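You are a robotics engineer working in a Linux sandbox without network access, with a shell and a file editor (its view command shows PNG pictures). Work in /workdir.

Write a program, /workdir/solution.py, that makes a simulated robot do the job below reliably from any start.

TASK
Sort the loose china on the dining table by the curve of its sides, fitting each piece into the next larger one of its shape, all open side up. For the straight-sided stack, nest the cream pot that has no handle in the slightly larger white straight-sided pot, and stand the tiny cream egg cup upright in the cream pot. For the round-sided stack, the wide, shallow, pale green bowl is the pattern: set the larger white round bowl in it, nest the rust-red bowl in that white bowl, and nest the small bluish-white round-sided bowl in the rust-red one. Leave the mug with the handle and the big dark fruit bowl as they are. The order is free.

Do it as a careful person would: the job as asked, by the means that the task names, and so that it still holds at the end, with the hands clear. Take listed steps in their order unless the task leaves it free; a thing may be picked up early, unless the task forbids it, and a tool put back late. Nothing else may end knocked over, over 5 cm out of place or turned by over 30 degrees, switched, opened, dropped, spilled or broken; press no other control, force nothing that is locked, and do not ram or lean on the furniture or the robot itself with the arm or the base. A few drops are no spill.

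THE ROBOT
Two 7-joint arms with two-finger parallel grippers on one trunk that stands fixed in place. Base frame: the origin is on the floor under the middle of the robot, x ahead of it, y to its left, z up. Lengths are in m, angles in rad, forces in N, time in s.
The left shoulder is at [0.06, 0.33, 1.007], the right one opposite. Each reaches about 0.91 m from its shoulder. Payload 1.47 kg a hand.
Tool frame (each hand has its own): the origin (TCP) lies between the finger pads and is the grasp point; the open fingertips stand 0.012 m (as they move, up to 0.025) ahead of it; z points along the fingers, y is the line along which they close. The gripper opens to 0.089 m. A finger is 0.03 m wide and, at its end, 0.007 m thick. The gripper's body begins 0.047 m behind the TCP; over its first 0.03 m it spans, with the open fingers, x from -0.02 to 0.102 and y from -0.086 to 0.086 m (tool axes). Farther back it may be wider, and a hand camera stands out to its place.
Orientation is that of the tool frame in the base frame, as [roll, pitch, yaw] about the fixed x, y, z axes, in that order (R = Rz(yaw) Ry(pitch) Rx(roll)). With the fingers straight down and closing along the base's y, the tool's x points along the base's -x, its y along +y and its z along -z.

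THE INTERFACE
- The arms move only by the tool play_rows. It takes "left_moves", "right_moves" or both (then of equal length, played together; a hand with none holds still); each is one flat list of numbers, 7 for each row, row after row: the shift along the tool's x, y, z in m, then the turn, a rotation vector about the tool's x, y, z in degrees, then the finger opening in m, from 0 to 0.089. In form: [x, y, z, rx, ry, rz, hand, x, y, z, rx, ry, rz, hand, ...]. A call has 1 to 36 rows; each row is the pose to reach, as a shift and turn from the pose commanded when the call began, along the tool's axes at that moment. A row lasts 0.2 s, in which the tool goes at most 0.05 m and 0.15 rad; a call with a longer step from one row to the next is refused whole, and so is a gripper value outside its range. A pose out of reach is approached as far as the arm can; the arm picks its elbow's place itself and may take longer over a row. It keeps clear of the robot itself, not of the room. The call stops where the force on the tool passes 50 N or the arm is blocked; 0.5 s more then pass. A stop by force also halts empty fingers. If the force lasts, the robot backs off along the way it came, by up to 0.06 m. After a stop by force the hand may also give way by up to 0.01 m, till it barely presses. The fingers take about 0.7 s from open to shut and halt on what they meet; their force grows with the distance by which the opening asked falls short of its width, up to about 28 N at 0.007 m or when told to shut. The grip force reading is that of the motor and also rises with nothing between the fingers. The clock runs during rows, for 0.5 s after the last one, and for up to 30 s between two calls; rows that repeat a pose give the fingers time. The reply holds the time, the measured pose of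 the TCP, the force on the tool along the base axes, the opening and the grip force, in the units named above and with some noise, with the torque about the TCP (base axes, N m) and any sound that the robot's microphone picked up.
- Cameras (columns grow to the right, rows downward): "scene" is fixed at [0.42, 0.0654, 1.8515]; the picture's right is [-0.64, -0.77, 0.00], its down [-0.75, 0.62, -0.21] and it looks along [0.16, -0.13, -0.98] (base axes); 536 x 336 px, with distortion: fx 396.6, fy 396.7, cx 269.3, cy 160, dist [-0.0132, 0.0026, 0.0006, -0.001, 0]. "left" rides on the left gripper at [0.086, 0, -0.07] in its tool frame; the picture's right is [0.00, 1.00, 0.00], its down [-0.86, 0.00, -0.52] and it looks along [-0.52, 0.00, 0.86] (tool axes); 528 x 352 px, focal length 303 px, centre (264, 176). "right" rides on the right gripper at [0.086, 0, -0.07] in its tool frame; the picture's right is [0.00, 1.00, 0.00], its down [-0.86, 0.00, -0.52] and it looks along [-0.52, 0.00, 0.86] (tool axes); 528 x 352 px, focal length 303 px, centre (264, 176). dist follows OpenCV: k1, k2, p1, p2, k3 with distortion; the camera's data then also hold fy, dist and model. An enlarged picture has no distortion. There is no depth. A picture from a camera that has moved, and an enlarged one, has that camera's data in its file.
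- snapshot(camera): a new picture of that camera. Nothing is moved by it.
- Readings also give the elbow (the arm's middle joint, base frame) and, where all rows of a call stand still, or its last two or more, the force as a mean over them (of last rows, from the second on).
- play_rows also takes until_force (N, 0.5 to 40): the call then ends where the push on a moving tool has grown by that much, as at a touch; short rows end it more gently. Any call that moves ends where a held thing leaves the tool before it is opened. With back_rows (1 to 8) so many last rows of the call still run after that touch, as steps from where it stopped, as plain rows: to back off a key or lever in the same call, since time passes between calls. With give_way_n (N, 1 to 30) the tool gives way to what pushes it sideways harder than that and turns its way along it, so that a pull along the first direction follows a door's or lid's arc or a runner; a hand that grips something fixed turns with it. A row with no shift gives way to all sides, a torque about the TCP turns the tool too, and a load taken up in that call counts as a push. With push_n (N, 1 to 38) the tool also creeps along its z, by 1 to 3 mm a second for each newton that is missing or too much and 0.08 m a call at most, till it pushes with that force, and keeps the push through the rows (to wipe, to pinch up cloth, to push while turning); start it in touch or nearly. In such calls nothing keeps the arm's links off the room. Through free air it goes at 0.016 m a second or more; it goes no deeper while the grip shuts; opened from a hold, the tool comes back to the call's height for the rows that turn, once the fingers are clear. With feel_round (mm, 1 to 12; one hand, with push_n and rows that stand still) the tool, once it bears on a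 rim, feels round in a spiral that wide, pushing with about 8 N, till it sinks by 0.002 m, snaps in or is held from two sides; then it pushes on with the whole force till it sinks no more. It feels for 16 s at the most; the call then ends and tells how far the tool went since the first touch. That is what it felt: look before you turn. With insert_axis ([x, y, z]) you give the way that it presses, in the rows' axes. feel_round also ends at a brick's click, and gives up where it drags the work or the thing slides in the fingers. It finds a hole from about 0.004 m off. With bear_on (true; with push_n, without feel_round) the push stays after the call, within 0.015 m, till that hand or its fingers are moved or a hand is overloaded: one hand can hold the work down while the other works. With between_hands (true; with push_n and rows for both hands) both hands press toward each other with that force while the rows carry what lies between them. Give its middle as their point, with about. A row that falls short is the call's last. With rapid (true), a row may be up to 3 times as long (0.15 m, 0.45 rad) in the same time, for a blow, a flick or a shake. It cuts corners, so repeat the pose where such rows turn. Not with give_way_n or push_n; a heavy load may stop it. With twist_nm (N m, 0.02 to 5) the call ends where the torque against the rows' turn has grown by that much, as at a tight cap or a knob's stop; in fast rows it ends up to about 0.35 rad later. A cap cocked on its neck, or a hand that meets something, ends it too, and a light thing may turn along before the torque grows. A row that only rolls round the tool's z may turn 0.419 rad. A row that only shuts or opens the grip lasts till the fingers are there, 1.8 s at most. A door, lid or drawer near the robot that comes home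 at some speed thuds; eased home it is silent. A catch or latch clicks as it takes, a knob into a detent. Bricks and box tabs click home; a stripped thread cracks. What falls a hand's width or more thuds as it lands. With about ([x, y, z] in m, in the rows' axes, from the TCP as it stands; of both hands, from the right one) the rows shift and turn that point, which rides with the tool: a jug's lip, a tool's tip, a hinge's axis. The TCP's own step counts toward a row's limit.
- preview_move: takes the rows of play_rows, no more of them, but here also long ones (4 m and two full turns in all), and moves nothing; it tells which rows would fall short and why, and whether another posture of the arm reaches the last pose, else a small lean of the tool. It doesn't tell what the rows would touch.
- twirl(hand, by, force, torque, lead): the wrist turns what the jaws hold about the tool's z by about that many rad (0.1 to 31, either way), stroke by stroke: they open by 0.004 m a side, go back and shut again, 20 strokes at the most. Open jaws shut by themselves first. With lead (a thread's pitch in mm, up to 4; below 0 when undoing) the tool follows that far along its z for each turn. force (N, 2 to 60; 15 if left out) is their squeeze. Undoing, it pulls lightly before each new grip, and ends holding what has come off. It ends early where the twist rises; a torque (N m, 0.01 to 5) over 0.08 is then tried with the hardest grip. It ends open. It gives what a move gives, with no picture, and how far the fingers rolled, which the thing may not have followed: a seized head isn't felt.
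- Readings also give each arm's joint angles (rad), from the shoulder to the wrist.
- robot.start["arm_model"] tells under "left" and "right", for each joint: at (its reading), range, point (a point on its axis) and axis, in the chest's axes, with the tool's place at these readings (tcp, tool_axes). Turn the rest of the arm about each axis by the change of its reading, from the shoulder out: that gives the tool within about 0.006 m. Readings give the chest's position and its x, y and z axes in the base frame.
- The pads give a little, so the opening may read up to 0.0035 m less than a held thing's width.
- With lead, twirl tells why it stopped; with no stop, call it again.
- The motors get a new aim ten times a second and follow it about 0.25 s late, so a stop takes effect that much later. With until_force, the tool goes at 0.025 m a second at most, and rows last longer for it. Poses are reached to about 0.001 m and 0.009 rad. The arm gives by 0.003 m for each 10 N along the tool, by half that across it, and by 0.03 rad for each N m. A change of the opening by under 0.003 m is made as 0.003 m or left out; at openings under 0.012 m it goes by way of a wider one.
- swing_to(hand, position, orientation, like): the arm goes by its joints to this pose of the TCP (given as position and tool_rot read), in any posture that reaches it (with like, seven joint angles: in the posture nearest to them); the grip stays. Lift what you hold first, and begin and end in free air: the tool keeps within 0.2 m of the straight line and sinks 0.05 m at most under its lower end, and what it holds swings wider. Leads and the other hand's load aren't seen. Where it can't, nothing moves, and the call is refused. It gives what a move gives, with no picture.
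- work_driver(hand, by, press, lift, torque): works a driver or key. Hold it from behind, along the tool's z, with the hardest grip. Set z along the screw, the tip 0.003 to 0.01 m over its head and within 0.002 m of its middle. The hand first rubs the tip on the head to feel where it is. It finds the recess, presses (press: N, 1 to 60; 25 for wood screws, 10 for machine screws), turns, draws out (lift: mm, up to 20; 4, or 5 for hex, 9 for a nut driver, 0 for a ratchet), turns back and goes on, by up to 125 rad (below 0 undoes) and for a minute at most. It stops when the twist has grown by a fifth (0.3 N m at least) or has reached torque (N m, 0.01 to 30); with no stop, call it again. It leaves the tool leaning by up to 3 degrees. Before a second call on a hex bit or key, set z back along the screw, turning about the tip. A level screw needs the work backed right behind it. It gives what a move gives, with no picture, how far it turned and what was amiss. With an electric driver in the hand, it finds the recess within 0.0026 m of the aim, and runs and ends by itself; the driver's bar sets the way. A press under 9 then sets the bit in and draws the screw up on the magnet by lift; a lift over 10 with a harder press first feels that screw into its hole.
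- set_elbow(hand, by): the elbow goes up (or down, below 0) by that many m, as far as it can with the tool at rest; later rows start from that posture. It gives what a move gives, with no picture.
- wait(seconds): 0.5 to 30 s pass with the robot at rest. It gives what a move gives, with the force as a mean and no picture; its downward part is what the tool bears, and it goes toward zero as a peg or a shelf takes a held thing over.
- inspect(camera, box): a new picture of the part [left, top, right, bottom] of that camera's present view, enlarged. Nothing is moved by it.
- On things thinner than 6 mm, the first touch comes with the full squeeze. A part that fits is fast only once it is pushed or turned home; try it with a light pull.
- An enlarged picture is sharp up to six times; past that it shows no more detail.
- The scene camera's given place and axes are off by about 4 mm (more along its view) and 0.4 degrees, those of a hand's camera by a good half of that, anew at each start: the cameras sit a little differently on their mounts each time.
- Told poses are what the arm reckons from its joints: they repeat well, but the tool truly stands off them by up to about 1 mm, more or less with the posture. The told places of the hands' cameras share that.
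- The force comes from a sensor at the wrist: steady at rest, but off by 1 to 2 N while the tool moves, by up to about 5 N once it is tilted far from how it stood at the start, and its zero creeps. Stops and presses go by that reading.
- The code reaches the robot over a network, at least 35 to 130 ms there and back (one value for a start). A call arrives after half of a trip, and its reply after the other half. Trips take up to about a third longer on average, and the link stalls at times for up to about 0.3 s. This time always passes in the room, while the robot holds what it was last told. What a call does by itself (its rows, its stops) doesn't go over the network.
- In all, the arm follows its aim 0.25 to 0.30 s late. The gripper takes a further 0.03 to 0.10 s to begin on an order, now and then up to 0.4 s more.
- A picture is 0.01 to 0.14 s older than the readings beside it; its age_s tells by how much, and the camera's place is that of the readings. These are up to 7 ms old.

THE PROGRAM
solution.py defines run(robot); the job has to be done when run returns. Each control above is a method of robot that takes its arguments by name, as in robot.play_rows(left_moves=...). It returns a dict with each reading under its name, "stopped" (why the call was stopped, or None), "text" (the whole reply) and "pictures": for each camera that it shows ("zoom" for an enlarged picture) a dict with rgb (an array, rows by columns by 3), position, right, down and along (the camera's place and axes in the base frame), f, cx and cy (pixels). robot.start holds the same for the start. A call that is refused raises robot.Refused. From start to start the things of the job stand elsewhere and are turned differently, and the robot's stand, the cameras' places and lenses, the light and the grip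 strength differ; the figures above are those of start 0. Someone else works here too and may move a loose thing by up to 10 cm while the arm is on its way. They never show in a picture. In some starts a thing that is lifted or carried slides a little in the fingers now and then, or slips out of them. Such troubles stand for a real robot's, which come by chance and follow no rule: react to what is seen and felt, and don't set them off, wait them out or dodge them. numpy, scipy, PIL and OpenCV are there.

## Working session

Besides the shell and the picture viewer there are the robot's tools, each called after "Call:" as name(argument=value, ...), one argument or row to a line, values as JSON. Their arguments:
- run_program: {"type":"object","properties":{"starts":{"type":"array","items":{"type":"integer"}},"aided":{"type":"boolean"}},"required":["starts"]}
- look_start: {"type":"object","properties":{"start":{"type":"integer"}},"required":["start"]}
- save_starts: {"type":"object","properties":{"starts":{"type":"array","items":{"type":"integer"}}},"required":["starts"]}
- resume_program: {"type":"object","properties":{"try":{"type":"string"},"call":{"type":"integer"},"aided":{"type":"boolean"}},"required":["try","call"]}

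Start 0 reads:
t: 0.0
left_position: [0.4252, 0.1826, 1.0548]
left_tool_rot: [-3.141, 0.0, -3.14]
left_force: [0.0, 0.0, 0.0]
left_ft_torque: [0.0, 0.0, 0.0]
left_opening: 0.0887
left_finger_force: 0.1
left_joint angles: [0.682, -0.3, -0.257, 2.086, -0.077, 1.347, -2.688]
left_elbow: [0.039, 0.3641, 1.302]
right_position: [0.4456, -0.2088, 1.1113]
right_tool_rot: [-3.142, 0.0, -3.14]
right_force: [0.0, 0.0, 0.0]
right_ft_torque: [0.0, 0.0, 0.0]
right_opening: 0.0887
right_finger_force: 0.0
right_joint angles: [1.684, -0.597, -0.984, 1.852, -0.489, 1.641, -2.389]
right_elbow: [0.12, -0.465, 1.266]
chest position: [-0.0, -0.0, 1.0068]
chest axes: [[1.0, 0.0004, 0.0], [-0.0004, 1.0, 0.0], [0.0, 0.0, 1.0]]
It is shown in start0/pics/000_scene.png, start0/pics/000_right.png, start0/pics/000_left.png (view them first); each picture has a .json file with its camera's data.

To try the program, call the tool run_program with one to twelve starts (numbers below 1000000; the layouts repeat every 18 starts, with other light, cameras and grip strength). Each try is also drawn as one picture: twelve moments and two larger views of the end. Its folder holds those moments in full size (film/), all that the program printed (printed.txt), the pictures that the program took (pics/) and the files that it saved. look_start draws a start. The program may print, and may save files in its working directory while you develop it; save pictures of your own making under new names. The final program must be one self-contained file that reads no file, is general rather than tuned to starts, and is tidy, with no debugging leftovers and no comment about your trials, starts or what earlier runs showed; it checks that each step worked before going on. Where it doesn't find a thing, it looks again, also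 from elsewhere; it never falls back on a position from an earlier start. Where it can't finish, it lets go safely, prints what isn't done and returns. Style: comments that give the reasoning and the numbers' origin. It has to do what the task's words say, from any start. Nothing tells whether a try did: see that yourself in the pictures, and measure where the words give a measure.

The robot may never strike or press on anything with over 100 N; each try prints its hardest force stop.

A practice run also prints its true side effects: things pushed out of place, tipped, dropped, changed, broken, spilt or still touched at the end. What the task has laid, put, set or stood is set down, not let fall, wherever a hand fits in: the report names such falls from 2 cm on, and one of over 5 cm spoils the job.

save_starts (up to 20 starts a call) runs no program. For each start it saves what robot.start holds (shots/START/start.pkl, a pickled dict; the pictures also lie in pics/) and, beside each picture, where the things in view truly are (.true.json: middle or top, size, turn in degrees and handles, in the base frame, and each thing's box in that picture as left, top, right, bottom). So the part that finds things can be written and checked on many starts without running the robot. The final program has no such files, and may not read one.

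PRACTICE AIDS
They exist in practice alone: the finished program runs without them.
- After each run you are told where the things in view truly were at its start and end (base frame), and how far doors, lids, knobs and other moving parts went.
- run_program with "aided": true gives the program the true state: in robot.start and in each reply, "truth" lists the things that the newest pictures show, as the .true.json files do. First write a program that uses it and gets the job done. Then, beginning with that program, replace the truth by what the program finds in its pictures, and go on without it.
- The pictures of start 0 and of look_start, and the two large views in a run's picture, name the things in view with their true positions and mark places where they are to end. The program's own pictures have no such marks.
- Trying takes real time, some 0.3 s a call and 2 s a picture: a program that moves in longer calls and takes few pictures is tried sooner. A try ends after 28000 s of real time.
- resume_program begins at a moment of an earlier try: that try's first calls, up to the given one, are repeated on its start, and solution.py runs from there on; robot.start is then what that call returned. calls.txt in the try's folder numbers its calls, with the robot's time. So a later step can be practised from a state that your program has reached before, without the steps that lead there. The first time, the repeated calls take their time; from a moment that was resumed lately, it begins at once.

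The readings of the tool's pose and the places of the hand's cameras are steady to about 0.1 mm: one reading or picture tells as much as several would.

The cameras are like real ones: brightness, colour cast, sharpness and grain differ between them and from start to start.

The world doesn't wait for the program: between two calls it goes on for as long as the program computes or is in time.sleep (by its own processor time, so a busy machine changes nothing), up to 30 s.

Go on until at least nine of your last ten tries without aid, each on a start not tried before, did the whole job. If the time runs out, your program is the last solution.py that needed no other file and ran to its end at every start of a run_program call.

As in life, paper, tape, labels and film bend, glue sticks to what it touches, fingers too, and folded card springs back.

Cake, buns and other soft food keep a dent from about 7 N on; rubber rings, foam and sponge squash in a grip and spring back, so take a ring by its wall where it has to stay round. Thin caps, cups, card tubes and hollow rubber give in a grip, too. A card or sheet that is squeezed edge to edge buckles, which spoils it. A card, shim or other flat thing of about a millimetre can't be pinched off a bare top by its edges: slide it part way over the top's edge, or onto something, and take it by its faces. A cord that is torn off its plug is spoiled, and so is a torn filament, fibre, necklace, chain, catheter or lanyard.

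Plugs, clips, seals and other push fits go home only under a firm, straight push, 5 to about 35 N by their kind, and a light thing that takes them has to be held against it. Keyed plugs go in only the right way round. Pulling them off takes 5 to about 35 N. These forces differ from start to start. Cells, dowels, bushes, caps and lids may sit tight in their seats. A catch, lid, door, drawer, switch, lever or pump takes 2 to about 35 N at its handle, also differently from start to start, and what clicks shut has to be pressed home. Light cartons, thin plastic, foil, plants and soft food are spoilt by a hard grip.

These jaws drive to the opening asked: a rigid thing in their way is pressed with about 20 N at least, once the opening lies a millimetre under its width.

```bash
cd /workdir && ls -laR . | head -50 && cat start0/pics/*.json && nproc && free -g && python3 -c "import cv2, scipy, numpy; print(cv2.__version__, scipy.__version__, numpy.__version__)"
```

```text
.:
total 16
drwxr-xr-x  4 agent agent 4096 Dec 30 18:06 .
drwxr-xr-x 22 root  root  4096 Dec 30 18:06 ..
drwxr-xr-x  2 agent agent 4096 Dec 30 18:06 pics
drwxr-xr-x  3 agent agent 4096 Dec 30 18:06 start0

./pics:
total 8
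drwxr-xr-x 2 agent agent 4096 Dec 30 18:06 .
drwxr-xr-x 4 agent agent 4096 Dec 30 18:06 ..

./start0:
total 12
drwxr-xr-x 3 agent agent 4096 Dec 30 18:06 .
drwxr-xr-x 4 agent agent 4096 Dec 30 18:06 ..
drwxr-xr-x 2 agent agent 4096 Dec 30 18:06 pics

./start0/pics:
total 924
drwxr-xr-x 2 agent agent   4096 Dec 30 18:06 .
drwxr-xr-x 3 agent agent   4096 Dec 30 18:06 ..
-rw-r--r-- 1 agent agent    196 Jan  1  1970 000_left.json
-rw-r--r-- 1 agent agent 283766 Jan  1  1970 000_left.png
-rw-r--r-- 1 agent agent    194 Jan  1  1970 000_right.json
-rw-r--r-- 1 agent agent 311215 Jan  1  1970 000_right.png
-rw-r--r-- 1 agent agent    275 Jan  1  1970 000_scene.json
-rw-r--r-- 1 agent agent 324067 Jan  1  1970 000_scene.png
{"position": [0.3385, 0.1834, 1.1251], "right": [-0.0007, 1.0, -0.001], "down": [0.8559, 0.0012, 0.5172], "along": [0.5172, -0.0005, -0.8559], "f": 303.3, "cx": 264.0, "cy": 176.0, "age_s": 0.108}{"position": [0.3591, -0.2092, 1.1816], "right": [-0.0017, 1.0, 0.0006], "down": [0.856, 0.0012, 0.5171], "along": [0.5171, 0.0013, -0.856], "f": 303.3, "cx": 264.0, "cy": 176.0, "age_s": 0.118}{"position": [0.42, 0.0654, 1.8515], "right": [-0.6389, -0.7693, 0.0], "down": [-0.7521, 0.6247, -0.2102], "along": [0.1617, -0.1343, -0.9777], "f": 396.6, "cx": 269.3, "cy": 160.0, "fy": 396.7, "dist": [-0.0132, 0.0026, 0.0006, -0.001, 0], "model": "radial", "age_s": 0.105}2
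               total        used        free      shared  buff/cache   available
Mem:               3           0           3           0           0           3
Swap:              0           0           0
4.12.0 1.16.1 2.3.5
```

View /workdir/start0/pics/000_scene.png

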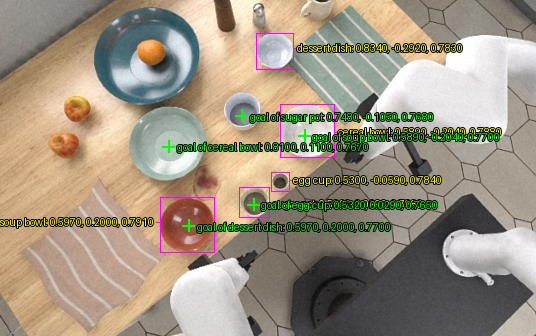

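View /workdir/start0/pics/000_right.png

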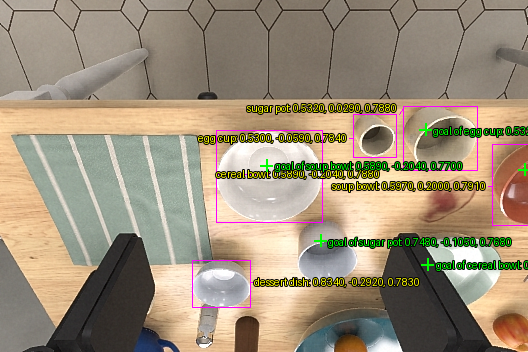

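View /workdir/start0/pics/000_left.png

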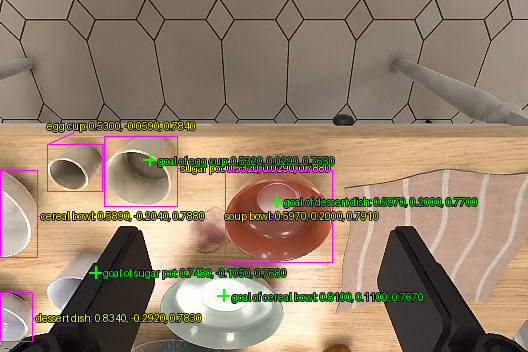

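Call:
save_starts(
  starts=[0,1,2,3,4,5,6,7,8,9,10,11,12,13,14,15,16,17],
)

```text
shots/0: start.pkl, pics/000_scene.true.json, pics/000_right.true.json, pics/000_left.true.json
shots/1: start.pkl, pics/000_scene.true.json, pics/000_right.true.json, pics/000_left.true.json
shots/2: start.pkl, pics/000_scene.true.json, pics/000_right.true.json, pics/000_left.true.json
shots/3: start.pkl, pics/000_scene.true.json, pics/000_right.true.json, pics/000_left.true.json
shots/4: start.pkl, pics/000_scene.true.json, pics/000_right.true.json, pics/000_left.true.json
shots/5: start.pkl, pics/000_scene.true.json, pics/000_right.true.json, pics/000_left.true.json
shots/6: start.pkl, pics/000_scene.true.json, pics/000_right.true.json, pics/000_left.true.json
shots/7: start.pkl, pics/000_scene.true.json, pics/000_right.true.json, pics/000_left.true.json
shots/8: start.pkl, pics/000_scene.true.json, pics/000_right.true.json, pics/000_left.true.json
shots/9: start.pkl, pics/000_scene.true.json, pics/000_right.true.json, pics/000_left.true.json
shots/10: start.pkl, pics/000_scene.true.json, pics/000_right.true.json, pics/000_left.true.json
shots/11: start.pkl, pics/000_scene.true.json, pics/000_right.true.json, pics/000_left.true.json
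shots/12: start.pkl, pics/000_scene.true.json, pics/000_right.true.json, pics/000_left.true.json
shots/13: start.pkl, pics/000_scene.true.json, pics/000_right.true.json, pics/000_left.true.json
shots/14: start.pkl, pics/000_scene.true.json, pics/000_right.true.json, pics/000_left.true.json
shots/15: start.pkl, pics/000_scene.true.json, pics/000_right.true.json, pics/000_left.true.json
shots/16: start.pkl, pics/000_scene.true.json, pics/000_right.true.json, pics/000_left.true.json
shots/17: start.pkl, pics/000_scene.true.json, pics/000_right.true.json, pics/000_left.true.json
```

```bash
cd /workdir && ls -R shots/0 && cat shots/0/pics/000_scene.true.json && python3 -c "
import pickle
s=pickle.load(open('shots/0/start.pkl','rb'))
for k,v in s.items():
    if k=='pictures':
        for c,p in v.items(): print(c,{a:(b if a!='rgb' else b.shape) for a,b in p.items()})
    else: print(k,v)
"; pip list 2>/dev/null
```

```text
shots/0:
pics
start.pkl

shots/0/pics:
000_left.json
000_left.png
000_left.true.json
000_right.json
000_right.png
000_right.true.json
000_scene.json
000_scene.png
000_scene.true.json
{"time_s": 0.0, "things": [{"name": "sugar pot", "centre": [0.532, 0.029, 0.788], "size": [0.08, 0.076, 0.055], "yaw": -95.0, "tilt": 0, "foot_top_z": [0.76, 0.815], "box": [239, 187, 269, 217]}, {"name": "sugar basin1", "top": [0.748, -0.105, 0.765], "size": [0.061, 0.061], "yaw": 8.0}, {"name": "egg cup", "centre": [0.53, -0.059, 0.784], "size": [0.048, 0.046, 0.048], "yaw": 4.0, "tilt": 0, "foot_top_z": [0.76, 0.808], "box": [271, 172, 289, 191]}, {"name": "counter sugar", "top": [0.532, 0.029, 0.765], "size": [0.048, 0.048], "yaw": -95.0}, {"name": "cereal bowl", "centre": [0.589, -0.204, 0.788], "size": [0.15, 0.146, 0.056], "yaw": 11.0, "tilt": 0, "foot_top_z": [0.76,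 0.816], "box": [280, 104, 334, 157]}, {"name": "pasta bowl4", "top": [0.81, 0.11, 0.767], "size": [0.095, 0.095], "yaw": 90.0}, {"name": "soup bowl", "centre": [0.597, 0.2, 0.791], "size": [0.14, 0.136, 0.061], "yaw": 77.0, "tilt": 0, "foot_top_z": [0.76, 0.821], "box": [160, 197, 214, 252]}, {"name": "cereal bowl4", "top": [0.589, -0.204, 0.767], "size": [0.061, 0.061], "yaw": 11.0}, {"name": "dessert dish", "centre": [0.834, -0.292, 0.783], "size": [0.11, 0.107, 0.046], "yaw": 1.0, "tilt": 0, "foot_top_z": [0.76, 0.806], "box": [256, 33, 293, 69]}, {"name": "soup bowl3", "top": [0.597, 0.2, 0.767], "size": [0.055, 0.055], "yaw": 77.0}]}stopped None
text t: 0.0
left_position: [0.4252, 0.1826, 1.0548]
left_tool_rot: [-3.141, 0.0, -3.14]
left_force: [0.0, 0.0, 0.0]
left_ft_torque: [0.0, 0.0, 0.0]
left_opening: 0.0887
left_finger_force: 0.1
left_joint angles: [0.682, -0.3, -0.257, 2.086, -0.077, 1.347, -2.688]
left_elbow: [0.039, 0.3641, 1.302]
right_position: [0.4456, -0.2088, 1.1113]
right_tool_rot: [-3.142, 0.0, -3.14]
right_force: [0.0, 0.0, 0.0]
right_ft_torque: [0.0, 0.0, 0.0]
right_opening: 0.0887
right_finger_force: 0.0
right_joint angles: [1.684, -0.597, -0.984, 1.852, -0.489, 1.641, -2.389]
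right_elbow: [0.12, -0.465, 1.266]
chest position: [-0.0, -0.0, 1.0068]
chest axes: [[1.0, 0.0004, 0.0], [-0.0004, 1.0, 0.0], [0.0, 0.0, 1.0]]
t 0.0
left_position [0.4252, 0.1826, 1.0548]
left_tool_rot [-3.141, 0.0, -3.14]
left_force [0.0, 0.0, 0.0]
left_ft_torque [0.0, 0.0, 0.0]
left_opening 0.0887
left_finger_force 0.1
left_joint angles [0.682, -0.3, -0.257, 2.086, -0.077, 1.347, -2.688]
left_elbow [0.039, 0.3641, 1.302]
right_position [0.4456, -0.2088, 1.1113]
right_tool_rot [-3.142, 0.0, -3.14]
right_force [0.0, 0.0, 0.0]
right_ft_torque [0.0, 0.0, 0.0]
right_opening 0.0887
right_finger_force 0.0
right_joint angles [1.684, -0.597, -0.984, 1.852, -0.489, 1.641, -2.389]
right_elbow [0.12, -0.465, 1.266]
chest position [-0.0, -0.0, 1.0068]
chest axes [[1.0, 0.0004, 0.0], [-0.0004, 1.0, 0.0], [0.0, 0.0, 1.0]]
scene {'position': array([0.42  , 0.0654, 1.8515]), 'right': array([-0.6389, -0.7693,  0.    ]), 'down': array([-0.7521,  0.6247, -0.2102]), 'along': array([ 0.1617, -0.1343, -0.9777]), 'f': 396.6, 'cx': 269.3, 'cy': 160.0, 'fy': 396.7, 'dist': array([-0.0132,  0.0026,  0.0006, -0.001 ,  0.    ]), 'model': 'radial', 'age_s': 0.105, 'rgb': (336, 536, 3)}
right {'position': array([ 0.3591, -0.2092,  1.1816]), 'right': array([-1.7e-03,  1.0e+00,  6.0e-04]), 'down': array([0.856 , 0.0012, 0.5171]), 'along': array([ 0.5171,  0.0013, -0.856 ]), 'f': 303.3, 'cx': 264.0, 'cy': 176.0, 'age_s': 0.118, 'rgb': (352, 528, 3)}
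left {'position': array([0.3385, 0.1834, 1.1251]), 'right': array([-7.e-04,  1.e+00, -1.e-03]), 'down': array([0.8559, 0.0012, 0.5172]), 'along': array([ 5.172e-01, -5.000e-04, -8.559e-01]), 'f': 303.3, 'cx': 264.0, 'cy': 176.0, 'age_s': 0.108, 'rgb': (352, 528, 3)}
arm_model {'left': {'at': [0.68155, -0.30037, -0.25621, 2.08514, -0.07645, 1.34757, -2.68763], 'range': [[-3.05433, 3.05433], [-2.02458, 2.05949], [-3.05433, 3.05433], [-0.05236, 3.15905], [-3.05433, 3.05433], [-1.65806, 3.10669], [-3.05433, 3.05433]], 'point': [[0.06, 0.33, 0.0], [0.06, 0.33, 0.0], [-0.0073, 0.3846, 0.2799], [0.0387, 0.3644, 0.2949], [0.357, 0.2159, 0.2946], [0.357, 0.2159, 0.2946], [0.4253, 0.1826, 0.1977]], 'axis': [[0.0, 0.0, -1.0], [0.63, 0.7766, 0.0], [0.2297, -0.1864, -0.9553], [0.4215, 0.9037, -0.0749], [-0.8767, 0.4273, 0.2209], [0.438, 0.899, -0.0004], [-0.0003, 0.0006, 1.0]], 'slides': [False, False, False, False, False, False, False], 'tcp': [0.4254, 0.1825, 0.0479], 'tool_axes': [[-1.0, -0.0006, -0.0003], [-0.0006, 1.0, -0.0006], [0.0003, -0.0006, -1.0]]}, 'right': {'at': [1.68459, -0.5976, -0.98419, 1.8511, -0.48852, 1.64078, -2.3897], 'range': [[-3.05433, 3.05433], [-2.02458, 2.05949], [-3.05433, 3.05433], [-0.05236, 3.15905], [-3.05433, 3.05433], [-1.65806, 3.10669], [-3.05433, 3.05433]], 'point': [[0.06, -0.33, 0.0], [0.06, -0.33, 0.0], [0.0787, -0.4938, 0.2422], [0.1194, -0.465, 0.2586], [0.39, -0.2611, 0.351], [0.39, -0.2611, 0.351], [0.4455, -0.209, 0.2541]], 'axis': [[0.0, 0.0, 1.0], [-0.9935, -0.1135, 0.0], [0.0639, -0.559, 0.8267], [-0.6281, 0.6212, 0.4686], [0.7276, 0.6823, 0.0706], [-0.6841, 0.7294, 0.0004], [0.0003, 0.0009, -1.0]], 'slides': [False, False, False, False, False, False, False], 'tcp': [0.4455, -0.2089, 0.1043], 'tool_axes': [[-1.0, -0.0015, -0.0003], [-0.0015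, 1.0, 0.0009], [0.0003, 0.0009, -1.0]]}}
```

```bash
cd /workdir && mkdir -p dev && cat > dev/mont.py <<'E'
import pickle, numpy as np, cv2, json
def load(i): return pickle.load(open(f'/workdir/shots/{i}/start.pkl','rb'))
for g in range(3):
    ims=[]
    for i in range(g*6,g*6+6):
        s=load(i); im=s['scene']['rgb'][:,:,::-1].copy()
        im=cv2.resize(im,None,fx=1.5,fy=1.5,interpolation=cv2.INTER_CUBIC)
        cv2.putText(im,str(i),(5,25),0,0.9,(0,0,255),2); ims.append(im)
    cv2.imwrite(f'/workdir/dev/m{g}.png',np.vstack([np.hstack(ims[k:k+2]) for k in (0,2,4)]))
for i in range(18):
    s=load(i); t=json.load(open(f'/workdir/shots/{i}/pics/000_scene.true.json'))
    print(i,s['scene']['position'],s['scene']['along'],s['scene']['f'],s['left_position'],s['right_position'],s['chest position'])
    for o in t['things']:
        print('    ',o['name'],o.get('centre',o.get('top')),o['size'],o['yaw'],o.get('tilt'),o.get('foot_top_z'))
E
python3 dev/mont.py
```

```text
Traceback (most recent call last):
  File "/workdir/dev/mont.py", line 6, in <module>
    s=load(i); im=s['scene']['rgb'][:,:,::-1].copy()
                  ~^^^^^^^^^
KeyError: 'scene'
```

View /workdir/dev/m0.png

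```text
The path /workdir/dev/m0.png does not exist. Please provide a valid path.
```

View /workdir/dev/m1.png

```text
The path /workdir/dev/m1.png does not exist. Please provide a valid path.
```

View /workdir/dev/m2.png

```text
The path /workdir/dev/m2.png does not exist. Please provide a valid path.
```

```bash
cd /workdir && sed -i "s/s\['scene'\]/s['pictures']['scene']/g" dev/mont.py && python3 dev/mont.py
```

```text
0 [0.42   0.0654 1.8515] [ 0.1617 -0.1343 -0.9777] 396.6 [0.4252, 0.1826, 1.0548] [0.4456, -0.2088, 1.1113] [-0.0, -0.0, 1.0068]
     sugar pot [0.532, 0.029, 0.788] [0.08, 0.076, 0.055] -95.0 0 [0.76, 0.815]
     sugar basin1 [0.748, -0.105, 0.765] [0.061, 0.061] 8.0 None None
     egg cup [0.53, -0.059, 0.784] [0.048, 0.046, 0.048] 4.0 0 [0.76, 0.808]
     counter sugar [0.532, 0.029, 0.765] [0.048, 0.048] -95.0 None None
     cereal bowl [0.589, -0.204, 0.788] [0.15, 0.146, 0.056] 11.0 0 [0.76, 0.816]
     pasta bowl4 [0.81, 0.11, 0.767] [0.095, 0.095] 90.0 None None
     soup bowl [0.597, 0.2, 0.791] [0.14, 0.136, 0.061] 77.0 0 [0.76, 0.821]
     cereal bowl4 [0.589, -0.204, 0.767] [0.061, 0.061] 11.0 None None
     dessert dish [0.834, -0.292, 0.783] [0.11, 0.107, 0.046] 1.0 0 [0.76, 0.806]
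     soup bowl3 [0.597, 0.2, 0.767] [0.055, 0.055] 77.0 None None
1 [ 0.5815 -0.3202  1.835 ] [ 0.0614  0.2512 -0.966 ] 431.7 [0.3843, 0.0771, 1.141] [0.3575, -0.2933, 1.1172] [-0.0, 0.0, 1.0071]
     sugar pot [0.68, -0.14, 0.788] [0.08, 0.076, 0.055] 22.0 0 [0.76, 0.815]
     sugar basin1 [0.82, -0.21, 0.765] [0.061, 0.061] 90.0 None None
     egg cup [0.579, -0.193, 0.784] [0.048, 0.046, 0.048] -80.0 0 [0.76, 0.808]
     counter sugar [0.68, -0.14, 0.765] [0.048, 0.048] 22.0 None None
     cereal bowl [0.68, -0.33, 0.788] [0.15, 0.146, 0.056] 90.0 0 [0.76, 0.816]
     pasta bowl4 [0.86, 0.01, 0.767] [0.095, 0.095] 90.0 None None
     soup bowl [0.607, 0.118, 0.791] [0.14, 0.136, 0.061] 96.0 0 [0.76, 0.821]
     cereal bowl4 [0.68, -0.33, 0.767] [0.061, 0.061] 90.0 None None
     dessert dish [0.856, -0.352, 0.783] [0.11, 0.107, 0.046] 109.0 0 [0.76, 0.806]
     soup bowl3 [0.607, 0.118, 0.767] [0.055, 0.055] 96.0 None None
2 [ 0.692  -0.0464  1.8434] [-0.1265  0.0184 -0.9918] 369.5 [0.4451, 0.1262, 1.0623] [0.3974, -0.2374, 1.1041] [0.0001, 0.0, 1.0072]
     sugar pot [0.536, -0.037, 0.788] [0.08, 0.076, 0.055] -85.0 0 [0.76, 0.815]
     sugar basin1 [0.821, -0.138, 0.765] [0.061, 0.061] 3.0 None None
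     egg cup [0.588, 0.055, 0.784] [0.048, 0.046, 0.048] 166.0 0 [0.76, 0.808]
     counter sugar [0.536, -0.037, 0.765] [0.048, 0.048] -85.0 None None
     cereal bowl [0.63, -0.23, 0.788] [0.15, 0.146, 0.056] 90.0 0 [0.76, 0.816]
     pasta bowl4 [0.81, 0.11, 0.767] [0.095, 0.095] 90.0 None None
     soup bowl [0.605, 0.188, 0.791] [0.14, 0.136, 0.061] 100.0 0 [0.76, 0.821]
     cereal bowl4 [0.63, -0.23, 0.767] [0.061, 0.061] 90.0 None None
     dessert dish [0.817, -0.265, 0.783] [0.11, 0.107, 0.046] 2.0 0 [0.76, 0.806]
     soup bowl3 [0.605, 0.188, 0.767] [0.055, 0.055] 100.0 None None
3 [ 0.5147 -0.1754  1.858 ] [ 0.1211  0.1981 -0.9727] 461.7 [0.4355, 0.1565, 1.0584] [0.3968, -0.2371, 1.0545] [-0.0001, 0.0001, 1.0071]
     sugar pot [0.552, -0.004, 0.788] [0.08, 0.076, 0.055] 83.0 0 [0.76, 0.815]
     sugar basin1 [0.816, -0.137, 0.765] [0.061, 0.061] 24.0 None None
     egg cup [0.644, 0.028, 0.784] [0.048, 0.046, 0.048] 156.0 0 [0.76, 0.808]
     counter sugar [0.552, -0.004, 0.765] [0.048, 0.048] 83.0 None None
     cereal bowl [0.63, -0.23, 0.788] [0.15, 0.146, 0.056] 90.0 0 [0.76, 0.816]
     pasta bowl4 [0.81, 0.11, 0.767] [0.095, 0.095] 90.0 None None
     soup bowl [0.61, 0.21, 0.791] [0.14, 0.136, 0.061] 90.0 0 [0.76, 0.821]
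     cereal bowl4 [0.63, -0.23, 0.767] [0.061, 0.061] 90.0 None None
     dessert dish [0.817, -0.304, 0.783] [0.11, 0.107, 0.046] -161.0 1 [0.759, 0.808]
     soup bowl3 [0.61, 0.21, 0.767] [0.055, 0.055] 90.0 None None
4 [0.5259 0.1685 1.8758] [ 0.0512 -0.1385 -0.989 ] 365.6 [0.4198, 0.1961, 1.0506] [0.4494, -0.1103, 1.054] [-0.0001, 0.0, 1.0071]
     sugar pot [0.587, 0.036, 0.788] [0.08, 0.076, 0.055] -4.0 0 [0.76, 0.815]
     sugar basin1 [0.738, 0.031, 0.765] [0.061, 0.061] -105.0 None None
     egg cup [0.612, 0.176, 0.784] [0.048, 0.046, 0.048] 151.0 0 [0.76, 0.808]
     counter sugar [0.587, 0.036, 0.765] [0.048, 0.048] -4.0 None None
     cereal bowl [0.572, -0.111, 0.788] [0.15, 0.146, 0.056] -4.0 0 [0.76, 0.816]
     pasta bowl4 [0.81, 0.21, 0.767] [0.095, 0.095] 90.0 None None
     soup bowl [0.578, 0.312, 0.791] [0.14, 0.136, 0.061] 99.0 0 [0.76, 0.821]
     cereal bowl4 [0.572, -0.111, 0.767] [0.061, 0.061] -4.0 None None
     dessert dish [0.851, -0.243, 0.783] [0.11, 0.107, 0.046] 9.0 0 [0.76, 0.806]
     soup bowl3 [0.578, 0.312, 0.767] [0.055, 0.055] 99.0 None None
     sugar basin [0.738, 0.031, 0.79] [0.1, 0.095, 0.06] -105.0 0 [0.76, 0.82]Traceback (most recent call last):
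  File "/workdir/dev/mont.py", line 14, in <module>
    print('    ',o['name'],o.get('centre',o.get('top')),o['size'],o['yaw'],o.get('tilt'),o.get('foot_top_z'))
                                                        ~^^^^^^^^
KeyError: 'size'
```

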